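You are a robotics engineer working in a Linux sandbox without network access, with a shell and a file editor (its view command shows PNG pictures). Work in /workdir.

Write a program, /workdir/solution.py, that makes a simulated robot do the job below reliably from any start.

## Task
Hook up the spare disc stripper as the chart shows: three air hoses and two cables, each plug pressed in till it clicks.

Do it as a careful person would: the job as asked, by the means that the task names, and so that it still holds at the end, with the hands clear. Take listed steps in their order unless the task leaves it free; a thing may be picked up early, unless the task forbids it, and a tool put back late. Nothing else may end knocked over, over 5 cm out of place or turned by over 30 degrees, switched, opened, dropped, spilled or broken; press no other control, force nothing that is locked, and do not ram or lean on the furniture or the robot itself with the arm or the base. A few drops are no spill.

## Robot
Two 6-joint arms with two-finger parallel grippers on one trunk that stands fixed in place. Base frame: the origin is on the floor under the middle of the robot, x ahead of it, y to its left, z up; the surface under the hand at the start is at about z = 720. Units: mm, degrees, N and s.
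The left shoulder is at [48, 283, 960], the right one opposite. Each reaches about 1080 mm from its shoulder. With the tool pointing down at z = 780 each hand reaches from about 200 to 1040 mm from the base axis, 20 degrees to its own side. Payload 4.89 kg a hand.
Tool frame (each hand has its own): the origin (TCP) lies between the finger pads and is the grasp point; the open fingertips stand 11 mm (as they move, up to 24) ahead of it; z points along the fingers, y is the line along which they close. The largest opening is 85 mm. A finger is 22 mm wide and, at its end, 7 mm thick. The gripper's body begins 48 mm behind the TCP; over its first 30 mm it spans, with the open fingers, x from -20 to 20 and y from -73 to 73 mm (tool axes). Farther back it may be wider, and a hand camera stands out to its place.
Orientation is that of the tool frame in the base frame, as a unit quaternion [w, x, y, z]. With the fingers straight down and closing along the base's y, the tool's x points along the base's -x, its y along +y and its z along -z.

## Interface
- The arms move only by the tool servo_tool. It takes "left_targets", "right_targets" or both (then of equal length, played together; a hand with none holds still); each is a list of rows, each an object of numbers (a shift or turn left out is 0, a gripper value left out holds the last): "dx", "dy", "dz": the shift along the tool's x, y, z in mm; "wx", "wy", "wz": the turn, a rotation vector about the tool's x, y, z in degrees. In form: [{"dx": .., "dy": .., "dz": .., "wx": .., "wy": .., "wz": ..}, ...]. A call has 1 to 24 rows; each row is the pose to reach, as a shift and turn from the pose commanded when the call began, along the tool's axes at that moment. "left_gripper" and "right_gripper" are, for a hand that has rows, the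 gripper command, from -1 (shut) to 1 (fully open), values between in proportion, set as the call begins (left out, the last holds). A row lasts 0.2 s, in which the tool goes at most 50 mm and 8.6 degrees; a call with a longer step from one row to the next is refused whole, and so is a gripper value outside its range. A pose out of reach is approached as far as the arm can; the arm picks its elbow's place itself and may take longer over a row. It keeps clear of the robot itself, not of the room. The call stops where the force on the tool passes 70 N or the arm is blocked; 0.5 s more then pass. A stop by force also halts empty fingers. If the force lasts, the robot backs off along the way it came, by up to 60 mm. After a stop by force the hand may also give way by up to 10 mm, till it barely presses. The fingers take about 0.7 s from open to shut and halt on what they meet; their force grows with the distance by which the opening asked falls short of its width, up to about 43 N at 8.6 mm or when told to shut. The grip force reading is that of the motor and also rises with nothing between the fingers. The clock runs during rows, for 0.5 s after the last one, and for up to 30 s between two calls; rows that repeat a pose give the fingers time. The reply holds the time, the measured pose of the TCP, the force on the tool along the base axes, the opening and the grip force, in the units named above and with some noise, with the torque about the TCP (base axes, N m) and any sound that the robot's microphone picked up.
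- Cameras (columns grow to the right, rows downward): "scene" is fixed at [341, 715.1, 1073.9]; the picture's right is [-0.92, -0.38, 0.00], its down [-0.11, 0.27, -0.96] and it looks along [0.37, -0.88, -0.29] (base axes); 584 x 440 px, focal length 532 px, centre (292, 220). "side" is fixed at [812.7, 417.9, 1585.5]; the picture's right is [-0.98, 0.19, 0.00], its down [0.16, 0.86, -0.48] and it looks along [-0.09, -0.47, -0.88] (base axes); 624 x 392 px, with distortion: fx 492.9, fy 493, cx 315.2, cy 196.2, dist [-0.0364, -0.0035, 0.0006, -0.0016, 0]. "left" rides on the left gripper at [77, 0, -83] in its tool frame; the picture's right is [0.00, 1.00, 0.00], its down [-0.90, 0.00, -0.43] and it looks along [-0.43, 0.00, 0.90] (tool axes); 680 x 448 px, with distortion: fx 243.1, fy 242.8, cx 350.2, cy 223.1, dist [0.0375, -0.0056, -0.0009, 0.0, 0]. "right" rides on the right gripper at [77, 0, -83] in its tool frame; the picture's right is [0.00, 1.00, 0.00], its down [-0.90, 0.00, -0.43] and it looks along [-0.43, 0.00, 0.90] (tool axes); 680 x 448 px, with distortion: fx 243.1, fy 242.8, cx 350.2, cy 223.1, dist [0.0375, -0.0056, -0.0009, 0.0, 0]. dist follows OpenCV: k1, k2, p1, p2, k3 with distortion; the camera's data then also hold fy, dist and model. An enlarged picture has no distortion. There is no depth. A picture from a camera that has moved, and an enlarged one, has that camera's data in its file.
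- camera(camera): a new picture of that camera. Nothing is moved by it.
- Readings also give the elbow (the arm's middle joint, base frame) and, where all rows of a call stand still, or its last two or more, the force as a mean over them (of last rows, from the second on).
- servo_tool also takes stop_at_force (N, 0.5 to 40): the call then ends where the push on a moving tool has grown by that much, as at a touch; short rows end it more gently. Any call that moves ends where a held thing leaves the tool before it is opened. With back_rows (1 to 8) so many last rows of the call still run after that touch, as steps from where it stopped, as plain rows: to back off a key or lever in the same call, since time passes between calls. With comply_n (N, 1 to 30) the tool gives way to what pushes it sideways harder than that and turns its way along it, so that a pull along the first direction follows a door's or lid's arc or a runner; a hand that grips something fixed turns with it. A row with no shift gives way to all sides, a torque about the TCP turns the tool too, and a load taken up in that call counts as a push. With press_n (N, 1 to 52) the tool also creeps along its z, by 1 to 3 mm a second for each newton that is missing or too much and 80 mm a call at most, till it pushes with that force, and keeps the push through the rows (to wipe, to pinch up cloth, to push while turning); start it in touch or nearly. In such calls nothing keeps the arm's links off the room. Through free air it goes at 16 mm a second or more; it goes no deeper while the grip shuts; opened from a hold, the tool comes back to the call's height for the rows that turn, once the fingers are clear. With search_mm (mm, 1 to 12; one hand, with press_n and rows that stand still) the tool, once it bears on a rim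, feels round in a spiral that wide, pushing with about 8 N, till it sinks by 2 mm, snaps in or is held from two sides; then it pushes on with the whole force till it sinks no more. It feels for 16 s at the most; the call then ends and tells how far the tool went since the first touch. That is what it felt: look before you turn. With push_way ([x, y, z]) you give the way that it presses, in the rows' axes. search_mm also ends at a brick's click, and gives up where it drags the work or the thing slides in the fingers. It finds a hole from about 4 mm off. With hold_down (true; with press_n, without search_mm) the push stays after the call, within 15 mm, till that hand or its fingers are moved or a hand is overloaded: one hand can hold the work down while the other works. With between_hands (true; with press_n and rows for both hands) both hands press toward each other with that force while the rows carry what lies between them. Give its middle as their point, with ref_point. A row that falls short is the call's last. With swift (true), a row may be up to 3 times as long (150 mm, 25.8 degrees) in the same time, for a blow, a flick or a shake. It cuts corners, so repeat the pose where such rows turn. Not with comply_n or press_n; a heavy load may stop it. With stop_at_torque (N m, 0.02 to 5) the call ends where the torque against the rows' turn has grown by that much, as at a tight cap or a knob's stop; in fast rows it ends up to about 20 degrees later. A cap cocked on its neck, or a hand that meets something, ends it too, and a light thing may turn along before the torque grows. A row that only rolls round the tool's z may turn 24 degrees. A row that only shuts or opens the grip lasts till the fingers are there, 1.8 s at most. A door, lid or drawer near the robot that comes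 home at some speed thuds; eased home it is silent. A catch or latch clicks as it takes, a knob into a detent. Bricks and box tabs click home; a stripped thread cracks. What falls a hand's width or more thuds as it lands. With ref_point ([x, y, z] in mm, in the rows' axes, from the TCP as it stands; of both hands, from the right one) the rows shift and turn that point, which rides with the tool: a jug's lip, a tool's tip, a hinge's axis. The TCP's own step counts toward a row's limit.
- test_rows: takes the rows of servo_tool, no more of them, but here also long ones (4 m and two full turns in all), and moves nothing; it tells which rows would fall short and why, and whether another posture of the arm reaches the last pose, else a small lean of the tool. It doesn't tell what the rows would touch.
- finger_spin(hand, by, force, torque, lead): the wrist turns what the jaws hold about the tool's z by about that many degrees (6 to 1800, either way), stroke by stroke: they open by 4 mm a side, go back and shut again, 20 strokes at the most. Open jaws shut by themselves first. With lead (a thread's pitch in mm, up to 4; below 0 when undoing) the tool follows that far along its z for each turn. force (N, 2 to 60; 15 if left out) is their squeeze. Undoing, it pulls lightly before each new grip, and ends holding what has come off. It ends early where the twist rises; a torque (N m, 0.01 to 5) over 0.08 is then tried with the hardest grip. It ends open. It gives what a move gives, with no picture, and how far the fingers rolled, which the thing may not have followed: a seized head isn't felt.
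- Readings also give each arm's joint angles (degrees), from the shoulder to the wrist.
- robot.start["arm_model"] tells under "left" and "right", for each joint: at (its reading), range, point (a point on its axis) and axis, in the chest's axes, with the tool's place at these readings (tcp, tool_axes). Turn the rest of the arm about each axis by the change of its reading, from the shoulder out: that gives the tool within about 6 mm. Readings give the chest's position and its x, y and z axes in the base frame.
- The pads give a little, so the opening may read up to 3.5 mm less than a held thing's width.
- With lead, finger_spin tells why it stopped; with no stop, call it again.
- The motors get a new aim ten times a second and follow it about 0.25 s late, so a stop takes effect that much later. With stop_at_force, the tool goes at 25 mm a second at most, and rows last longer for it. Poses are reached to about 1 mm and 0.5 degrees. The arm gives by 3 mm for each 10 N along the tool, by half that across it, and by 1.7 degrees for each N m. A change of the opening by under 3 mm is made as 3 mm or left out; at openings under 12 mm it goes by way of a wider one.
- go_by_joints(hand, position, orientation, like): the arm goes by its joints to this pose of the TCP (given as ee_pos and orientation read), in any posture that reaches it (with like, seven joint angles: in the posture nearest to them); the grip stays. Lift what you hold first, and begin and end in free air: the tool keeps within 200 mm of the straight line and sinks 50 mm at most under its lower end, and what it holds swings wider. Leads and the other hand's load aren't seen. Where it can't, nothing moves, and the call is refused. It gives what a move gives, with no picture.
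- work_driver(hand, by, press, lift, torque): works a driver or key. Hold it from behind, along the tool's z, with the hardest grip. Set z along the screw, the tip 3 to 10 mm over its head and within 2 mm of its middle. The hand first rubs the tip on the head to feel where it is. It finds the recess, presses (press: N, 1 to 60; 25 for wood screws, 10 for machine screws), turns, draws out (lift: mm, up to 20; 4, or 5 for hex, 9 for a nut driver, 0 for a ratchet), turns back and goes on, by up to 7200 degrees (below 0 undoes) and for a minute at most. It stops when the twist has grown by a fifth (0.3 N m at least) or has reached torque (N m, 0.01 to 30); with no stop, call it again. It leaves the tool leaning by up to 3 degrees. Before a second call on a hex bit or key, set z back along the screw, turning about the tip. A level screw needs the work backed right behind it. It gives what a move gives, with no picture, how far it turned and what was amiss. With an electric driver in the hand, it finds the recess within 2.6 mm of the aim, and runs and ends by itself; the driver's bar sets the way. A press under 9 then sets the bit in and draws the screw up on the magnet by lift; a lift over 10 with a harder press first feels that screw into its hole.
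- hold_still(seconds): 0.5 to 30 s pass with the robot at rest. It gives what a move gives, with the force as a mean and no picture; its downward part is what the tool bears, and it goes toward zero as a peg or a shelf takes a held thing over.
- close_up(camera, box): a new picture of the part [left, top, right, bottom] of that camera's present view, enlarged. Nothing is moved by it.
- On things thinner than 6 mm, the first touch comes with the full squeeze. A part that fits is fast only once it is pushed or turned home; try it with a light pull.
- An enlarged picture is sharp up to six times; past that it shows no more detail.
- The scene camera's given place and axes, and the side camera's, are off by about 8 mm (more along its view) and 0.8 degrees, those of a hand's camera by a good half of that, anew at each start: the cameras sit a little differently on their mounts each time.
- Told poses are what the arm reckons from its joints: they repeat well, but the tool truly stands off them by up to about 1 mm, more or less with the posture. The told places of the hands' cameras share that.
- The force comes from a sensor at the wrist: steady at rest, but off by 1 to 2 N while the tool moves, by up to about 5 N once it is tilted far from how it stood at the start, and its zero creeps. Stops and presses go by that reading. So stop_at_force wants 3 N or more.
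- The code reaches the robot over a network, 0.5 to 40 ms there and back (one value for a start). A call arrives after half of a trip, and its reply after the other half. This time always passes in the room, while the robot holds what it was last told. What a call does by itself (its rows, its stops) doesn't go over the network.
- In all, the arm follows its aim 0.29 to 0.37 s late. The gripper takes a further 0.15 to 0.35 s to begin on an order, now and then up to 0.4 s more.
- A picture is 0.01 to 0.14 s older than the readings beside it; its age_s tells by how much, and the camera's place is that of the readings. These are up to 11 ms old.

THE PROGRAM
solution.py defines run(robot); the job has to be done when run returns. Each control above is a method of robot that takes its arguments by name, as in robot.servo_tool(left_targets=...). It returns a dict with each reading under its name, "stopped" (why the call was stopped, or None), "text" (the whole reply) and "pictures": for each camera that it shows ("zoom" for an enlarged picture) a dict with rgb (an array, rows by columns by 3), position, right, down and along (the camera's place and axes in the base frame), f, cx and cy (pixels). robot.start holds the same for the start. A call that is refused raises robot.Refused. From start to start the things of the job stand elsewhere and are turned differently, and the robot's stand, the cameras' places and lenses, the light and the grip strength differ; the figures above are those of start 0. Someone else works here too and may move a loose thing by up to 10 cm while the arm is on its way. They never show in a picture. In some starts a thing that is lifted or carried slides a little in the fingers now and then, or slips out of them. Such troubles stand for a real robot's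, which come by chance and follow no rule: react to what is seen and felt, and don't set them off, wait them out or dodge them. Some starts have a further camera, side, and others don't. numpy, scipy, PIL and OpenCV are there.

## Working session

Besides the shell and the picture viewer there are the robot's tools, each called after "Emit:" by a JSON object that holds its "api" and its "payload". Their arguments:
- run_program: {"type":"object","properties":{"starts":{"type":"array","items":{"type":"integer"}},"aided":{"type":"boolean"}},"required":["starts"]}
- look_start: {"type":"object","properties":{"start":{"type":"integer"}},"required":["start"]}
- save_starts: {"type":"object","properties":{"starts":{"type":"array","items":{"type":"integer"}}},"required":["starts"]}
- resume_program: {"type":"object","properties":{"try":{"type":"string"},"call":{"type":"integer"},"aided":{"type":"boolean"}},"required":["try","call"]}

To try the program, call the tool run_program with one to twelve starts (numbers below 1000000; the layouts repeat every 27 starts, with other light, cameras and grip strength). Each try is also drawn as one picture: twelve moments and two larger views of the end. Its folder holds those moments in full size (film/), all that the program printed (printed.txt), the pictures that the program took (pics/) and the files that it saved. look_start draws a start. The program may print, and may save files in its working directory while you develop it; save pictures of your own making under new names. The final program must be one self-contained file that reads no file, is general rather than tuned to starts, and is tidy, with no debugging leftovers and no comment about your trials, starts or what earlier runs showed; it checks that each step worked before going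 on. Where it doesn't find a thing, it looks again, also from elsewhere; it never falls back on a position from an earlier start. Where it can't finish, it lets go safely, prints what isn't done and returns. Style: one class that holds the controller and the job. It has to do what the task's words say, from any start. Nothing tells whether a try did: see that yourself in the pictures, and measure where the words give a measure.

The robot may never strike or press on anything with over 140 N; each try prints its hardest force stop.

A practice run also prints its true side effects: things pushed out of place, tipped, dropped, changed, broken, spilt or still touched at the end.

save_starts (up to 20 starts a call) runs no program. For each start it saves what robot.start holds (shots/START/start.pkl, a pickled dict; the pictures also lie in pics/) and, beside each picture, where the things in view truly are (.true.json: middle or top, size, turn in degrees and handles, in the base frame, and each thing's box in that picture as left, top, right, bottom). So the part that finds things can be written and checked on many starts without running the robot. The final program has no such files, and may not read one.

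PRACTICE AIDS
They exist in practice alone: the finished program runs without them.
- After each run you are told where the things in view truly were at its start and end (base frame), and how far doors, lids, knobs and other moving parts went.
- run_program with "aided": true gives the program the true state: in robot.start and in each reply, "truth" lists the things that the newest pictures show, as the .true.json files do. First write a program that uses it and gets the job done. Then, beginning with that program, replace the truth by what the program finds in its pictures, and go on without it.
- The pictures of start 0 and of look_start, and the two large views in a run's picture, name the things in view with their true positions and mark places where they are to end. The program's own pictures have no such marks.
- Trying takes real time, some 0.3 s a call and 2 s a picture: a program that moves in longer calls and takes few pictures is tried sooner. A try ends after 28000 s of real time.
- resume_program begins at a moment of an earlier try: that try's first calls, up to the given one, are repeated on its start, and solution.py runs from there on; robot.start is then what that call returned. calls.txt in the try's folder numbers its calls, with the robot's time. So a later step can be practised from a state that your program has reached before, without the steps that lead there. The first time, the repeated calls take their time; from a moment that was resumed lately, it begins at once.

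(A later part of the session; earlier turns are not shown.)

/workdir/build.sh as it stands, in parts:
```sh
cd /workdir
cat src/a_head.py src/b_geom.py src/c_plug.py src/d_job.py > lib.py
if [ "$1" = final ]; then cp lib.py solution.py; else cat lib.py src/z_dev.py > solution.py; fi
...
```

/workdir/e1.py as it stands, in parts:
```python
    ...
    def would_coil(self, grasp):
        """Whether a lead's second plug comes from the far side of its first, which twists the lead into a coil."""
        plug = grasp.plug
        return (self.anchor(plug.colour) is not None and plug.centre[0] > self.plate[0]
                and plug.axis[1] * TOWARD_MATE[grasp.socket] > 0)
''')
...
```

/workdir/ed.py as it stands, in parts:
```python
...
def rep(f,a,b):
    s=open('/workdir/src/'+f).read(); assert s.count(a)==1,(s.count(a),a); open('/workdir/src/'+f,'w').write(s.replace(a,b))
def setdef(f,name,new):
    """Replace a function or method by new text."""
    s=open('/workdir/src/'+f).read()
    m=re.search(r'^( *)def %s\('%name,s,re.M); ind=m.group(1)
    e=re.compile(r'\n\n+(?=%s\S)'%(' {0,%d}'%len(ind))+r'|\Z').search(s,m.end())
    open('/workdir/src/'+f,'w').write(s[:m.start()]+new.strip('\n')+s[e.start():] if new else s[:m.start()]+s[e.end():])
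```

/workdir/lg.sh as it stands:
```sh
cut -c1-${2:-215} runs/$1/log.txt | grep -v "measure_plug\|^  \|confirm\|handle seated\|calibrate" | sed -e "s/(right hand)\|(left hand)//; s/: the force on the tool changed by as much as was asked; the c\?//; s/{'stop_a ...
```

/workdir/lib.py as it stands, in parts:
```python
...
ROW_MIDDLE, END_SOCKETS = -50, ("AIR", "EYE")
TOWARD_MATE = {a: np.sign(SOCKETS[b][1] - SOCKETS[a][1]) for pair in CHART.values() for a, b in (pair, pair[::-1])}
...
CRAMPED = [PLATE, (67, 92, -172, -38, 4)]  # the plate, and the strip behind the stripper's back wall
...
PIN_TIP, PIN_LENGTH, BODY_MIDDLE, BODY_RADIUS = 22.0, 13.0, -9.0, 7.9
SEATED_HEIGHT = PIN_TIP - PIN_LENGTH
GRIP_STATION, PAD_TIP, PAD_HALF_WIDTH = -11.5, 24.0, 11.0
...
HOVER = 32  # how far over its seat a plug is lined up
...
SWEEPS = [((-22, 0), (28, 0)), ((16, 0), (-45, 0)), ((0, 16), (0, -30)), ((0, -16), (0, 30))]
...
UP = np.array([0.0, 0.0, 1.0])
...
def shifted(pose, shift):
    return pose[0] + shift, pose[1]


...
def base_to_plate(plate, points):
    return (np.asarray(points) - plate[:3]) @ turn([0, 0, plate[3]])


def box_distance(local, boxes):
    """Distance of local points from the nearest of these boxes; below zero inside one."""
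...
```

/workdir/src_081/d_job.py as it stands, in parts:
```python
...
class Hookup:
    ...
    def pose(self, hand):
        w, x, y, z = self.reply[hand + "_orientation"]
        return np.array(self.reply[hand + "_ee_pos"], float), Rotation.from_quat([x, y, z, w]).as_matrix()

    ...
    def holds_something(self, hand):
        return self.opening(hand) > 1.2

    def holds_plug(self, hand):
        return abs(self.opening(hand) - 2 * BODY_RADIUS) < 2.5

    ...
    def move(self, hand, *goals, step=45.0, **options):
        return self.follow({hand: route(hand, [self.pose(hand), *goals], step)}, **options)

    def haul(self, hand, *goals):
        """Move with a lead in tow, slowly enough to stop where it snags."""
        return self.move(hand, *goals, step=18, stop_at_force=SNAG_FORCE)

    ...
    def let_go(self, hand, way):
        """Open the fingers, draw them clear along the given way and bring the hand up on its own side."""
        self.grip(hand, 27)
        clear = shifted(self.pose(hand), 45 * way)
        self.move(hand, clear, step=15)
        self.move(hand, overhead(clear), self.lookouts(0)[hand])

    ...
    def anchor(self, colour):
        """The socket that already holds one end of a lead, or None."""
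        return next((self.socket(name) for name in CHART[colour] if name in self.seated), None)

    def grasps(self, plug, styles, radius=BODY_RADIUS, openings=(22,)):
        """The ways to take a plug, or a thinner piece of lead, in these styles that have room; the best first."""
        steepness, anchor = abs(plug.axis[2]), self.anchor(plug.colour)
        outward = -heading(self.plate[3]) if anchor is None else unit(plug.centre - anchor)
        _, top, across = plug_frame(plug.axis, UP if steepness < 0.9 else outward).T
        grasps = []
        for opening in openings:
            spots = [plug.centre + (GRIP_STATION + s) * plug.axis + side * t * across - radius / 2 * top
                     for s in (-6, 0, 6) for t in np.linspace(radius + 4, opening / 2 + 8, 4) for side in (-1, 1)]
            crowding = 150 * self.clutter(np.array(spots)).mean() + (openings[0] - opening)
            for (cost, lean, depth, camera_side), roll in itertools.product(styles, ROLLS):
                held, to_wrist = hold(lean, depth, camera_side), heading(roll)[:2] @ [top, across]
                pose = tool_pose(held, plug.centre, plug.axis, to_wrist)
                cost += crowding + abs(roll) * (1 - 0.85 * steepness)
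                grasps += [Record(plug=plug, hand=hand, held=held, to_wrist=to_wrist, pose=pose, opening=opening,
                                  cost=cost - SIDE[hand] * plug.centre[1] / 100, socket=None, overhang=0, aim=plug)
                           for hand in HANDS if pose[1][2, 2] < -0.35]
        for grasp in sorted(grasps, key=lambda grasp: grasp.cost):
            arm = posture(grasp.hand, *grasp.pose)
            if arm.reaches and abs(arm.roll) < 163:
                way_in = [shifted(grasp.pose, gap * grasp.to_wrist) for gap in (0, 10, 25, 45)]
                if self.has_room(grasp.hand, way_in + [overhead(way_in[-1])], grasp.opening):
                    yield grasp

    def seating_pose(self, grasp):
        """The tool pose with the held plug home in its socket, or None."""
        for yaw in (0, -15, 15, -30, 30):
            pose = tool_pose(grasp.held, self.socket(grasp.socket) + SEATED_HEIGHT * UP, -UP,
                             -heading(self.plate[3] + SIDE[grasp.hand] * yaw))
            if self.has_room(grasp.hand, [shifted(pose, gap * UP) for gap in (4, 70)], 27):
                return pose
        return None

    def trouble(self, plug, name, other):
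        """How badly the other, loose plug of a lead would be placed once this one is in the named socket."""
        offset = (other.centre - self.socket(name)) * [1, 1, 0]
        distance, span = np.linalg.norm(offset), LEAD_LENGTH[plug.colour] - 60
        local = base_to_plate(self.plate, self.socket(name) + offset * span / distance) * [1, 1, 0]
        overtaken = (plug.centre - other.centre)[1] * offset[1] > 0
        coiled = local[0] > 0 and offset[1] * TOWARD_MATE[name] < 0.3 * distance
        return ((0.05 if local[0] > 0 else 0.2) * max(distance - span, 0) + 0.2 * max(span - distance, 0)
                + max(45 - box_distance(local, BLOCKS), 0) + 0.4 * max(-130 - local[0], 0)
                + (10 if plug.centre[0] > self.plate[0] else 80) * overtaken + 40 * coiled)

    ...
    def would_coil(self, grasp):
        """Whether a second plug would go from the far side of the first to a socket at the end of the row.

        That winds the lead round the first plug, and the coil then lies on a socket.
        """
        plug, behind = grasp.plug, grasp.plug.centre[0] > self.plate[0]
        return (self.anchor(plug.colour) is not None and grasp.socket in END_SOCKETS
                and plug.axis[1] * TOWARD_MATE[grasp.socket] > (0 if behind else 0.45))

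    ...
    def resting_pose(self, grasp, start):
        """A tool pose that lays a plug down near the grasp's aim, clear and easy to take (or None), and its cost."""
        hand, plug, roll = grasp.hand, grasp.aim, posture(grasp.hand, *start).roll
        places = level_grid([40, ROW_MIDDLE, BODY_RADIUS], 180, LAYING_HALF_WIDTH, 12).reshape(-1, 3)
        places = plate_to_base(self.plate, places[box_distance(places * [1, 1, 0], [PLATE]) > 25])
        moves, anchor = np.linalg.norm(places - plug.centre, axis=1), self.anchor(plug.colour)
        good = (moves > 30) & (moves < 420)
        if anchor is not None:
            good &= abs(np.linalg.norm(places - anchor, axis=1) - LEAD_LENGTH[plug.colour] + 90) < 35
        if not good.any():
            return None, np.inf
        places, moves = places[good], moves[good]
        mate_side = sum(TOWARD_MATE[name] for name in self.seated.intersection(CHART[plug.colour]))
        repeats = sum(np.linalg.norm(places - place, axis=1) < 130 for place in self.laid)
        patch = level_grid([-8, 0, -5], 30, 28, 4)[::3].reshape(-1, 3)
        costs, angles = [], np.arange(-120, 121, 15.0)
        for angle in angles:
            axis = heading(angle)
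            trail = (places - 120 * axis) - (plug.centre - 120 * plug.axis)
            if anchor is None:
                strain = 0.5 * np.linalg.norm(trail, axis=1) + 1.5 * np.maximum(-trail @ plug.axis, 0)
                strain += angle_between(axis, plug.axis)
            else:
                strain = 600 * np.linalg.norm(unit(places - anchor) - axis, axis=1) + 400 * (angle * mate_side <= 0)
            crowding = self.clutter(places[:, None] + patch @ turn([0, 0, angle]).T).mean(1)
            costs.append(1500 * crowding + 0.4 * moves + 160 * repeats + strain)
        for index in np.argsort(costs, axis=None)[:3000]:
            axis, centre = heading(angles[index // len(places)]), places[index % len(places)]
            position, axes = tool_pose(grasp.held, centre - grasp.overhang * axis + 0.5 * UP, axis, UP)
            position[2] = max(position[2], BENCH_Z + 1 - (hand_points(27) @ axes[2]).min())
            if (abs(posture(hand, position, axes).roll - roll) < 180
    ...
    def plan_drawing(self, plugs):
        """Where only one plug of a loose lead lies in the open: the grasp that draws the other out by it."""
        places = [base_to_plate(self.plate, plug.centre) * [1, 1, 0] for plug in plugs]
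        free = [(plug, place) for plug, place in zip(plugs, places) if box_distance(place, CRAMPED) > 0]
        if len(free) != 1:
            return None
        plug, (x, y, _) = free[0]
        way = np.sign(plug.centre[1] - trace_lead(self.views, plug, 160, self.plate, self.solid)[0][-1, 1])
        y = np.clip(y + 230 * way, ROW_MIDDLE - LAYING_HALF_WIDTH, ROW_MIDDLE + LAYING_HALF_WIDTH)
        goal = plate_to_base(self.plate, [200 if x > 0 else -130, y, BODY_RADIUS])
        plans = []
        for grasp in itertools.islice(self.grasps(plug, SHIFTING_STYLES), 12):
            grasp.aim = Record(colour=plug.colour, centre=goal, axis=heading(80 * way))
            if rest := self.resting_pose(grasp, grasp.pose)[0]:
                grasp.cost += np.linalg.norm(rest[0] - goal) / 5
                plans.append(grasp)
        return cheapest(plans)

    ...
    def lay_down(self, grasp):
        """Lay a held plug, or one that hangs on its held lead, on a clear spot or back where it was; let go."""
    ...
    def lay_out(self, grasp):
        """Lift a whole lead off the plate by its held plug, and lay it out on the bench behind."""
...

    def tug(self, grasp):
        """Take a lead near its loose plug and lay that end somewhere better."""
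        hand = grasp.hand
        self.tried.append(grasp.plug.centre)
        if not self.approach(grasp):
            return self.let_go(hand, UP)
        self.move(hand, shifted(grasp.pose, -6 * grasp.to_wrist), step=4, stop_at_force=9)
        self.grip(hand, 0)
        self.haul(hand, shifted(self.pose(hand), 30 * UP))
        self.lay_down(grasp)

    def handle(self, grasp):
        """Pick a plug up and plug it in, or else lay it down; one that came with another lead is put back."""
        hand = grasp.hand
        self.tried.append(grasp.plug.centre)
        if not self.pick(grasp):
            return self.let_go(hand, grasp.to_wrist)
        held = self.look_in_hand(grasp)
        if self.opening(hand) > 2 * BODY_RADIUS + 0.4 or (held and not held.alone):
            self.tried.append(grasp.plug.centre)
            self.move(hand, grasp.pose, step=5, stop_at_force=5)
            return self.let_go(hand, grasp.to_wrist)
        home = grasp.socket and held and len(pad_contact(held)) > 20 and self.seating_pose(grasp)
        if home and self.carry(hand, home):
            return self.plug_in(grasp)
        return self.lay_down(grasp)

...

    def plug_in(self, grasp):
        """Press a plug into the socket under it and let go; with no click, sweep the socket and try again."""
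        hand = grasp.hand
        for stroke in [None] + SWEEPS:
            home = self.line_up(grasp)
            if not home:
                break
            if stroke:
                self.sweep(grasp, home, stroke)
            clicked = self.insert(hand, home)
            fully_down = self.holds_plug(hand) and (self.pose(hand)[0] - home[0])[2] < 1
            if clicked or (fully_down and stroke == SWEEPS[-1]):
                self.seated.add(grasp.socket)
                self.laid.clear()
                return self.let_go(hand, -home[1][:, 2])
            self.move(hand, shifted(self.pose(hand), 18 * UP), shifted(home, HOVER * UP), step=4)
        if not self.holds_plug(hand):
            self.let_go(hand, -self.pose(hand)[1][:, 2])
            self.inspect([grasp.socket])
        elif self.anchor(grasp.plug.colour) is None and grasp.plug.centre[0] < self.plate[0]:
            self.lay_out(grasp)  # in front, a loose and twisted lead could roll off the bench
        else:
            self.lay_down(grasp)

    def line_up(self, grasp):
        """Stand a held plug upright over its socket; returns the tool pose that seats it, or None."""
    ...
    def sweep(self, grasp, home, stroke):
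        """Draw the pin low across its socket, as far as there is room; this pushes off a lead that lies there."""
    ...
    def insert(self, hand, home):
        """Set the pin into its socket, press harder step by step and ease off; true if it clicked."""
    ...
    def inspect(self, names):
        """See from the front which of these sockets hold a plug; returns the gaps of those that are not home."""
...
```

```bash
cd /workdir && cat > e90.py <<'EOF'
from ed import *
rep('d_job.py','''    def tug(self, grasp):''','''    def put_away(self, grasp):
        """Lay down what the hand holds; a wholly loose lead not in front, where it could roll off the bench."""
        loose = self.anchor(grasp.plug.colour) is None
        if loose and not self.is_behind(grasp.plug) and self.holds_something(grasp.hand):
            self.lay_out(grasp)
        else:
            self.lay_down(grasp)

    def tug(self, grasp):''')
rep('d_job.py','''        self.haul(hand, shifted(self.pose(hand), 30 * UP))
        self.lay_down(grasp)''','''        self.haul(hand, shifted(self.pose(hand), 30 * UP))
        return self.put_away(grasp)''')
rep('d_job.py','''            return self.plug_in(grasp)
        return self.lay_down(grasp)''','''            return self.plug_in(grasp)
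        return self.put_away(grasp)''')
setdef('d_job.py','plug_in','''
    def plug_in(self, grasp):
        """Press a plug into the socket under it and let go; with no click, sweep the socket and try again."""
        hand = grasp.hand
        for stroke in [None] + SWEEPS:
            home = self.line_up(grasp)
            if not home:
                break
            if stroke:
                self.sweep(grasp, home, stroke)
            if self.insert(hand, home):
                self.seated.add(grasp.socket)
                self.laid.clear()
                return self.let_go(hand, -home[1][:, 2])
            self.move(hand, shifted(self.pose(hand), 18 * UP), shifted(home, HOVER * UP), step=4)
        if self.holds_plug(hand):
            return self.put_away(grasp)
        self.let_go(hand, -self.pose(hand)[1][:, 2])
        return self.inspect([grasp.socket])
''')
rep('d_job.py','''        """The tool pose with the held plug home in its socket, or None."""
''','''        """The tool pose with the held plug home in its socket, or None; its collar must stand clear of the pads."""
        if ([PAD_HALF_WIDTH, 0, PAD_TIP] - grasp.held.centre) @ grasp.held.axis > SEATED_HEIGHT + 0.3:
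            return None
''')
rep('d_job.py','''    def grasps(self, plug,''','''    def is_behind(self, plug):
        return plug.centre[0] > self.plate[0]

    def grasps(self, plug,''')
rep('d_job.py','(10 if plug.centre[0] > self.plate[0] else 80)','(10 if self.is_behind(plug) else 80)')
rep('d_job.py','''        plug, behind = grasp.plug, grasp.plug.centre[0] > self.plate[0]
        return (self.anchor(plug.colour) is not None and grasp.socket in END_SOCKETS
                and plug.axis[1] * TOWARD_MATE[grasp.socket] > (0 if behind else 0.45))''','''        plug = grasp.plug
        return (self.anchor(plug.colour) is not None and grasp.socket in END_SOCKETS
                and plug.axis[1] * TOWARD_MATE[grasp.socket] > (0 if self.is_behind(plug) else 0.45))''')
EOF
python3 e90.py && sh build.sh; grep -l "plan_drawing left\|plan_drawing right" runs/*/log.txt | wc -l; grep -h "plan_drawing left\|plan_drawing right" runs/0[6-8]*/log.txt | cut -c1-200 | head -30
```

```text
1501 lines
36
[297 c172] plan_drawing left [821.5 261.1 727.9] h74 e0 -> None held [11.6  0.  17.5] lean 90.0 wrist [0.0, 0.0, 1.0] open 22 cost 6 aim [899.2 429.6 728.2] (3.0s)
[339 c193] plan_drawing left [858.2 402.3 727.9] h69 e0 -> None held [11.6  0.  17.5] lean 90.0 wrist [0.0, 0.0, 1.0] open 22 cost 5 aim [899.2 429.6 728.2] (2.8s)
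[172 c100] plan_drawing right [ 850.1 -147.   727.9] h-72 e0 -> None held [11.6  0.  17.5] lean 90.0 wrist [-0.0, 0.0, 1.0] open 22 cost 5 aim [ 896.4 -377.2  728.1] (4.5s)
[348 c205] plan_drawing left [882.5 378.1 727.9] h72 e0 -> None held [11.6  0.  17.5] lean 90.0 wrist [0.0, 0.0, 1.0] open 22 cost 5 aim [899.4 528.6 728.1] (4.6s)
[390 c226] plan_drawing left [859.7 503.6 727.9] h74 e0 -> None held [11.6  0.  17.5] lean 90.0 wrist [0.0, 0.0, 1.0] open 22 cost 4 aim [899.4 528.6 728.1] (3.0s)
[311 c198] plan_drawing left [922.5 221.4 727.9] h67 e0 -> None held [11.6  0.  17.5] lean 90.0 wrist [0.0, 0.0, 1.0] open 22 cost 8 aim [897.2 451.3 728. ] (2.8s)
[303 c176] plan_drawing left [775.9 294.5 727.9] h105 e0 -> None held [11.6  0.  21.5] lean 90.0 wrist [0.0, 0.0, 1.0] open 22 cost 27 aim [898.3 479.4 728.2] (3.6s)
[316 c196] plan_drawing left [947.4 278.3 727.9] h48 e0 -> None held [11.6  0.  17.5] lean 90.0 wrist [0.0, 0.0, 1.0] open 22 cost 6 aim [899.5 479.4 728.4] (4.4s)
[517 c306] plan_drawing left [908.6 312.4 727.9] h51 e0 -> None held [11.6  0.  17.5] lean 90.0 wrist [0.0, 0.0, 1.0] open 22 cost 6 aim [899.5 479.4 728.4] (3.0s)
[297 c184] plan_drawing left [804.6 220.1 727.9] h83 e0 -> None held [11.6  0.  17.5] lean 90.0 wrist [0.0, 0.0, 1.0] open 22 cost 7 aim [899.2 379.1 727.9] (4.8s)
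[326 c197] plan_drawing left [772.3 261.9 727.9] h93 e0 -> None held [ 4.9  0.  25.7] lean 75.0 wrist [0.0, 0.0, 1.0] open 22 cost 29 aim [898.2 480.  727.9] (2.9s)
[334 c193] plan_drawing left [812.8 374.2 727.9] h83 e0 -> None held [11.6  0.  17.5] lean 90.0 wrist [0.0, 0.0, 1.0] open 22 cost 5 aim [898.1 529.8 728. ] (3.0s)
[342 c196] plan_drawing left [864.9 303.9 727.9] h61 e0 -> None held [11.6  0.  17.5] lean 90.0 wrist [0.0, 0.0, 1.0] open 22 cost 6 aim [897.6 429.6 728. ] (2.0s)
[380 c219] plan_drawing left [852.6 405.2 727.9] h67 e0 -> None held [11.6  0.  17.5] lean 90.0 wrist [0.0, 0.0, 1.0] open 22 cost 5 aim [897.6 429.6 728. ] (4.0s)
[385 c213] plan_drawing left [948.1 351.5 727.9] h41 e0 -> None held [11.6  0.  17.5] lean 90.0 wrist [0.0, 0.0, 1.0] open 22 cost 6 aim [897.6 529.1 728.5] (6.5s)
[431 c234] plan_drawing left [855.  500.7 727.9] h75 e0 -> None held [11.6  0.  17.5] lean 90.0 wrist [0.0, 0.0, 1.0] open 22 cost 29 aim [897.6 529.1 728.5] (3.4s)
[302 c162] plan_drawing left [766.4 228.2 727.9] h95 e0 -> None held [14.6  0.  11.2] lean 135.0 wrist [0.0, -0.0, 1.0] open 22 cost 14 aim [898.2 379.9 728.1] (2.1s)
[324 c174] plan_drawing left [766.3 228.5 727.9] h96 e0 -> None held [14.6  0.  11.2] lean 135.0 wrist [0.0, 0.0, 1.0] open 22 cost 14 aim [898.2 379.9 728.1] (2.1s)
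[359 c210] plan_drawing left [883.5 250.2 727.9] h65 e0 -> None held [11.6  0.  17.5] lean 90.0 wrist [0.0, 0.0, 1.0] open 22 cost 7 aim [897.9 429.9 728.9] (3.3s)
[404 c239] plan_drawing left [888.2 260.1 727.9] h45 e0 -> None held [11.6  0.  17.5] lean 90.0 wrist [0.0, 0.0, 1.0] open 22 cost 6 aim [897.9 429.9 728.9] (6.6s)
[586 c331] plan_drawing left [884.1 110.3 727.9] h73 e0 -> None held [11.6  0.  17.5] lean 90.0 wrist [0.0, 0.0, 1.0] open 22 cost 43 aim [898.8 340.3 727.9] (5.7s)
[553 c307] plan_drawing right [ 963.2 -272.9  727.9] h146 e0 -> None held [11.1  0.  17.2] lean 105.0 wrist [0.0, -0.0, 1.0] open 22 cost 9 aim [897.7 -42.7 728.5] (9.8s)
[615 c341] plan_drawing right [ 960.9 -279.7  727.9] h148 e0 -> None held [11.1  0.  17.2] lean 105.0 wrist [0.0, 0.0, 1.0] open 22 cost 9 aim [897.6 -49.5 728.5] (9.4s)
[540 c326] plan_drawing right [ 963.3 -303.6  727.9] h136 e0 -> None held [11.1  0.  17.2] lean 105.0 wrist [0.0, 0.0, 1.0] open 22 cost 6 aim [898.2 -73.4 728.6] (7.5s)
[424 c235] plan_drawing left [821.6 203.  727.9] h87 e0 -> None held [11.6  0.  17.5] lean 90.0 wrist [0.0, 0.0, 1.0] open 22 cost 7 aim [899.  378.2 727.9] (2.4s)
[837 c449] plan_drawing left [842.9  98.3 727.9] h98 e0 -> None held [11.6  0.  17.5] lean 90.0 wrist [0.0, 0.0, 1.0] open 22 cost 11 aim [898.9 328.1 727.9] (4.1s)
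```

```bash
cd /workdir && for r in 073_start30005 073_start477206 073_start176117 073_start296360; do echo == $r; sh lg.sh $r 150 | grep -n "" | awk '/plan_plugging .*-> (EYE|IN)/{p=1} p' | grep "plan_pl\|look_in\|insert\|servo\|standing" | head -14 | sed 's/TRUE.*//' | cut -c1-150; done
```

```text
== 073_start30005
95:[572 c330] plan_plugging left [ 887.3 -105.3 727.9] h-93 e0 -> EYE held [ 1.7 0. 27.5] lean 45 wrist [0 0 1] open 22 cost 56 
98:[589 c340] look_in_hand [-1.6 0.7 22.6] lean 45.2 open 15.5 base [887.2 -99.5 773.7] tilt 90.2 
99:[597 c343] look_in_hand [-2.7 -0.9 22.4] lean 47.3 open 15.5 base [ 697.8 -267.2 822.6] tilt 1.9 
100:[610 c350] insert False off [-0.3 0.6 1.9] 
101:[613 c352] look_in_hand [-2.7 -1.2 22.3] lean 46.8 open 15.5 base [ 697.5 -265.4 818.1] tilt 0.5 
103:[633 c362] insert False off [-0.4 0.4 1.8] 
104:[636 c364] look_in_hand [-2.3 -1.2 22.2] lean 46.1 open 15.5 base [ 697.1 -264.7 817.8] tilt 0.2 
106:[657 c374] insert False off [-0.1 0.2 1.4] 
107:[660 c376] look_in_hand [-2.5 -0.9 22.2] lean 46.1 open 15.3 base [ 697.5 -264.4 818. ] tilt 0.8 
109:[680 c386] insert False off [-0.6 0.5 1.5] 
110:[683 c388] look_in_hand [-2.4 -0.9 21.9] lean 46.3 open 15.3 base [ 698. -264. 817.8] tilt 0.8 
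112:[703 c398] insert False off [-0.4 0.4 2. ] 
116:[732 c412] plan_plugging right [ 892.2 -109.9 729.2] h-67 e-14 -> IN held [ 1.7 0. 27.5] lean 45 wrist [0.1 -0.22 0.97] open 22 cost 180 
119:[753 c427] plan_plugging left [ 902.2 -111.4 729. ] h-78 e-14 -> IN held [ 1.7 0. 27.5] lean 45 wrist [0.05 -0.23 0.97] open 22 cost 138 
== 073_start477206
105:[571 c326] plan_plugging left [910.1 225. 727.9] h79 e0 -> EYE held [ 1.7 0. 27.5] lean 45 wrist [0 0 1] open 22 cost 70 
108:[593 c340] look_in_hand [-2.8 0.3 23.1] lean 45.4 open 15.6 base [902.8 218.3 773.2] tilt 90.6 
109:[603 c343] look_in_hand [-3.8 -0.4 23.3] lean 45.5 open 15.6 base [ 698.5 -266.4 822.1] tilt 0.3 
110:[615 c350] insert False off [-0.2 0.2 1.9] 
111:[618 c352] look_in_hand [-4. -0.7 23.3] lean 45.3 open 15.6 base [ 698. -264.5 818.2] tilt 0.3 
113:[638 c362] insert False off [-0.2 0.3 2. ] 
114:[641 c364] look_in_hand [-4.1 -0.9 23.5] lean 44.6 open 15.6 base [ 697.7 -265.3 818.5] tilt 0.5 
116:[662 c374] insert False off [ 0.2 -0.2 1.9] 
117:[664 c376] look_in_hand [-3.7 -0.9 23.3] lean 44.1 open 15.6 base [ 697.6 -264.8 818.9] tilt 0.1 
119:[684 c386] insert False off [-0.2 -0.1 1.6] 
120:[687 c388] look_in_hand [-3.8 -0.7 23.3] lean 44.2 open 15.6 base [ 697.6 -264.8 819.2] tilt 0.5 
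122:[706 c398] insert False off [-0.4 0.1 1.7] 
126:[746 c411] plan_plugging left [866.4 244.3 727.9] h58 e0 -> EYE held [ 1.7 0. 27.5] lean 45 wrist [0 0 1] open 22 cost 65 
129:[764 c421] look_in_hand [ 1.7 0.4 26.1] lean 45.8 open 15.6 base [866.6 243.4 774. ] tilt 90.7 
== 073_start176117
140:[754 c417] plan_plugging left [905.1 -47.2 727.9] h-88 e0 -> IN held [ 1.7 0. 27.5] lean 45 wrist [0 0 1] open 22 cost 108 
143:[772 c427] look_in_hand [-2.2 0.2 22.6] lean 45.3 open 15.6 base [904.7 -41. 774.1] tilt 90.3 
144:[780 c430] look_in_hand [-2.6 -0. 22.6] lean 45.5 open 15.6 base [ 697.4 -248.2 793.3] tilt 0.3 
145:[793 c437] insert False off [-0.6 0.1 2.2] 
146:[796 c439] look_in_hand [-3.1 -0.2 22.8] lean 44.8 open 15.6 base [ 697.3 -246.7 788.8] tilt 0.2 
148:[816 c449] insert False off [-0. 0.2 2.1] 
149:[819 c451] look_in_hand [-2.6 0.1 22.7] lean 43.8 open 15.6 base [ 696.3 -246.2 788.6] tilt 0.8 
151:[840 c461] insert False off [-1.1 0.4 1.6] 
152:[843 c463] look_in_hand [-3. -0.1 22.9] lean 42.3 open 15.6 base [ 697.7 -247.3 789.5] tilt 1.1 
154:[863 c473] insert False off [-0.6 0.5 1.7] 
155:[866 c475] look_in_hand [-2.8 -0.1 22.9] lean 40.7 open 15.2 base [ 696.1 -247.4 789.9] tilt 1.4 
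157:[880 c483] servo left {} [680.3 -248.3 778] [1.4 1.2 18.3] open 15.2 None ['heard: snap']
158:[883 c484] insert True off [-0.2 -0.1 1.5] 
160:[894 c492] plan_plugging right [ 890.5 -117.1 729.9] h49 e-14 -> EYE held [ 1.7 0. 27.5] lean 45 wrist [0.16 0.19 0.97] open 22 cost 7 
== 073_start296360
92:[552 c314] plan_plugging left [904.6 -94.6 727.9] h-86 e0 -> EYE held [ 1.7 0. 27.5] lean 45 wrist [0 0 1] open 22 cost 64 
95:[570 c324] look_in_hand [-1.8 0.4 23.3] lean 45.4 open 15.6 base [903. -89.8 773.4] tilt 90.3 
96:[579 c327] look_in_hand [-2.8 -0.1 23. ] lean 45.8 open 15.6 base [ 698.8 -266.7 823.2] tilt 0.5 
97:[592 c334] insert False off [-0.7 0.5 1. ] 
98:[595 c336] look_in_hand [-2.9 -0.7 22.8] lean 46.1 open 15.6 base [ 697.5 -265.5 817. ] tilt 1.1 
100:[616 c346] insert False off [-1.2 0.1 1. ] 
101:[619 c348] look_in_hand [-2.9 -0.4 22.9] lean 45.7 open 15.6 base [ 697.8 -265. 818.2] tilt 0.2 
103:[641 c358] insert False off [-0.4 0.6 0.8] 
104:[644 c360] look_in_hand [-2.6 -0.3 22.8] lean 45.3 open 15.6 base [ 697.7 -264.4 818.5] tilt 0.2 
106:[659 c368] servo left {} [679.2 -265 804.9] [0.8 -1 17.4] open 15.6 None ['heard: snap']
107:[662 c369] insert True off [-0.8 0.6 0.7] 
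109:[674 c377] plan_plugging right [ 908.6 -181. 728.6] h26 e-19 -> IN held [ 1.7 0. 27.5] lean 45 wrist [0.29 0.14 0.95] open 22 cost -2 
112:[693 c387] look_in_hand [ 1.7 0. 26.9] lean 45.2 open 15.1 base [ 920.5 -173.4 772.9] tilt 70.9 
113:[702 c390] look_in_hand [ 2.2 -0.5 26.7] lean 45.2 open 15.1 base [ 697.8 -198.9 792.9] tilt 0.6 
```

```bash
cd /workdir && awk '/^\[572 c330\] plan_plugging/,/c343\] look_in/' runs/073_start30005/log.txt | cut -c1-260; awk '/^\[571 c326\] plan_plugging/,/c343\] look_in/' runs/073_start477206/log.txt | cut -c1-260;  awk '/^\[552 c314\] plan_plugging/,/c327\] look_in/' runs/073_start296360/log.txt | cut -c1-260
```

```text
[572 c330] plan_plugging left [ 887.3 -105.3  727.9] h-93 e0 -> EYE held [ 1.7  0.  27.5] lean 45.0 wrist [0.0, 0.0, 1.0] open 22 cost 56 (0.1s)
[581 c333] measure_plug       [ 887.8 -105.   728.8] h-93 e1 s0.95 l1.00 (0.1s)
[584 c336] measure_plug       [ 887.7 -105.   728.7] h-93 e0 s0.89 l0.93 (0.1s)
[586 c337] grip 17 reads 16.8 force 0.1 (0.0s)
[589 c339] pick True open 15.5 (0.3s)
[589 c340] look_in_hand [-1.6  0.7 22.6] lean 45.2 open 15.5 base [887.2 -99.5 773.7] tilt 90.2 TRUE [([919.0, 206.0, 728.0], -106.0, 90), ([887.0, -100.0, 773.0], -7.0, 90)] (0.3s)
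[597 c343] look_in_hand [-2.7 -0.9 22.4] lean 47.3 open 15.5 base [ 697.8 -267.2  822.6] tilt 1.9 TRUE [([810.0, -163.0, 736.0], -152.0, 52), ([698.0, -267.0, 823.0], -175.0, 2)] (0.4s)
[571 c326] plan_plugging left [910.1 225.  727.9] h79 e0 -> EYE held [ 1.7  0.  27.5] lean 45.0 wrist [0.0, 0.0, 1.0] open 22 cost 70 (0.1s)
[582 c329] measure_plug       [908.4 230.5 728.2] h76 e1 s0.91 l1.00 (0.1s)
[585 c332] measure_plug       [905.9 228.5 728.2] h75 e1 s0.96 l0.97 (0.1s)
[586 c334] measure_plug       [904.8 224.6 728.3] h74 e1 s0.92 l0.92 (0.1s)
[588 c336] measure_plug       [905.7 223.7 728.3] h72 e1 s0.92 l0.95 (0.1s)
[590 c337] grip 17 reads 16.8 force 0.2 (0.0s)
[593 c339] pick True open 15.6 (0.9s)
[593 c340] look_in_hand [-2.8  0.3 23.1] lean 45.4 open 15.6 base [902.8 218.3 773.2] tilt 90.6 TRUE [([903.0, 218.0, 773.0], -16.0, 90), ([809.0, -74.0, 728.0], -105.0, 90)] (0.5s)
[603 c343] look_in_hand [-3.8 -0.4 23.3] lean 45.5 open 15.6 base [ 698.5 -266.4  822.1] tilt 0.3 TRUE [([698.0, -266.0, 822.0], 1.0, 0), ([819.0, -319.0, 740.0], -17.0, 34)] (0.4s)
[552 c314] plan_plugging left [904.6 -94.6 727.9] h-86 e0 -> EYE held [ 1.7  0.  27.5] lean 45.0 wrist [0.0, 0.0, 1.0] open 22 cost 64 (0.1s)
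[562 c317] measure_plug       [903.9 -95.3 726.5] h-87 e1 s0.92 l1.00 (0.1s)
[566 c320] measure_plug       [904.  -95.5 727.8] h-87 e1 s0.87 l0.94 (0.1s)
[567 c321] grip 17 reads 16.3 force 0.1 (0.0s)
[570 c323] pick True open 15.6 (0.4s)
[570 c324] look_in_hand [-1.8  0.4 23.3] lean 45.4 open 15.6 base [903.  -89.8 773.4] tilt 90.3 TRUE [([902.0, 218.0, 728.0], -89.0, 90), ([904.0, -89.0, 773.0], 179.0, 90)] (0.4s)
[579 c327] look_in_hand [-2.8 -0.1 23. ] lean 45.8 open 15.6 base [ 698.8 -266.7  823.2] tilt 0.5 TRUE [([810.0, -162.0, 738.0], -141.0, 43), ([699.0, -267.0, 824.0], 180.0, 0)] (0.6s)
```

```bash
cd /workdir && cat > e91.py <<'EOF'
from ed import *
rep('d_job.py','> SEATED_HEIGHT + 0.3:','> SEATED_HEIGHT:')
rep('d_job.py','''        """Where only one plug of a loose lead lies in the open: the grasp that draws the other out by it."""
        places = [base_to_plate(self.plate, plug.centre) * [1, 1, 0] for plug in plugs]
        free = [(plug, place) for plug, place in zip(plugs, places) if box_distance(place, CRAMPED) > 0]
        if len(free) != 1:
            return None
        plug, (x, y, _) = free[0]
''','''        """Where only one plug of a loose lead lies in the open, at the back: the grasp that draws the other out."""
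        free = [plug for plug in plugs if box_distance(base_to_plate(self.plate, plug.centre) * [1, 1, 0], CRAMPED) > 0]
        if len(free) != 1 or not self.is_behind(free[0]):
            return None
        plug, y = free[0], base_to_plate(self.plate, free[0].centre)[1]
''')
rep('d_job.py','[200 if x > 0 else -130, y, BODY_RADIUS]','[200, y, BODY_RADIUS]')
rep('d_job.py','''        if anchor is not None:
            good &= abs(''','''        if anchor is None:
            good &= places[:, 0] > self.plate[0] - 40
        else:
            good &= abs(''')
EOF
python3 e91.py && sh build.sh && python3 t33.py | grep "^16 "; python3 -c "
for s in (571552,772000,27016,210251): print(s,s%27)
print([16+27*k for k in (1111,5555,9999,15151,20202,31313)])"; cat dev.cfg
```

```text
1502 lines
16 [698.  -0. 720.  -0.] [[-96, 57], [-100, -284]] [False, False] L left None 88 [97. 47. 30.]
571552 16
772000 16
27016 16
210251 2
[30013, 150001, 269989, 409093, 545470, 845467]
```

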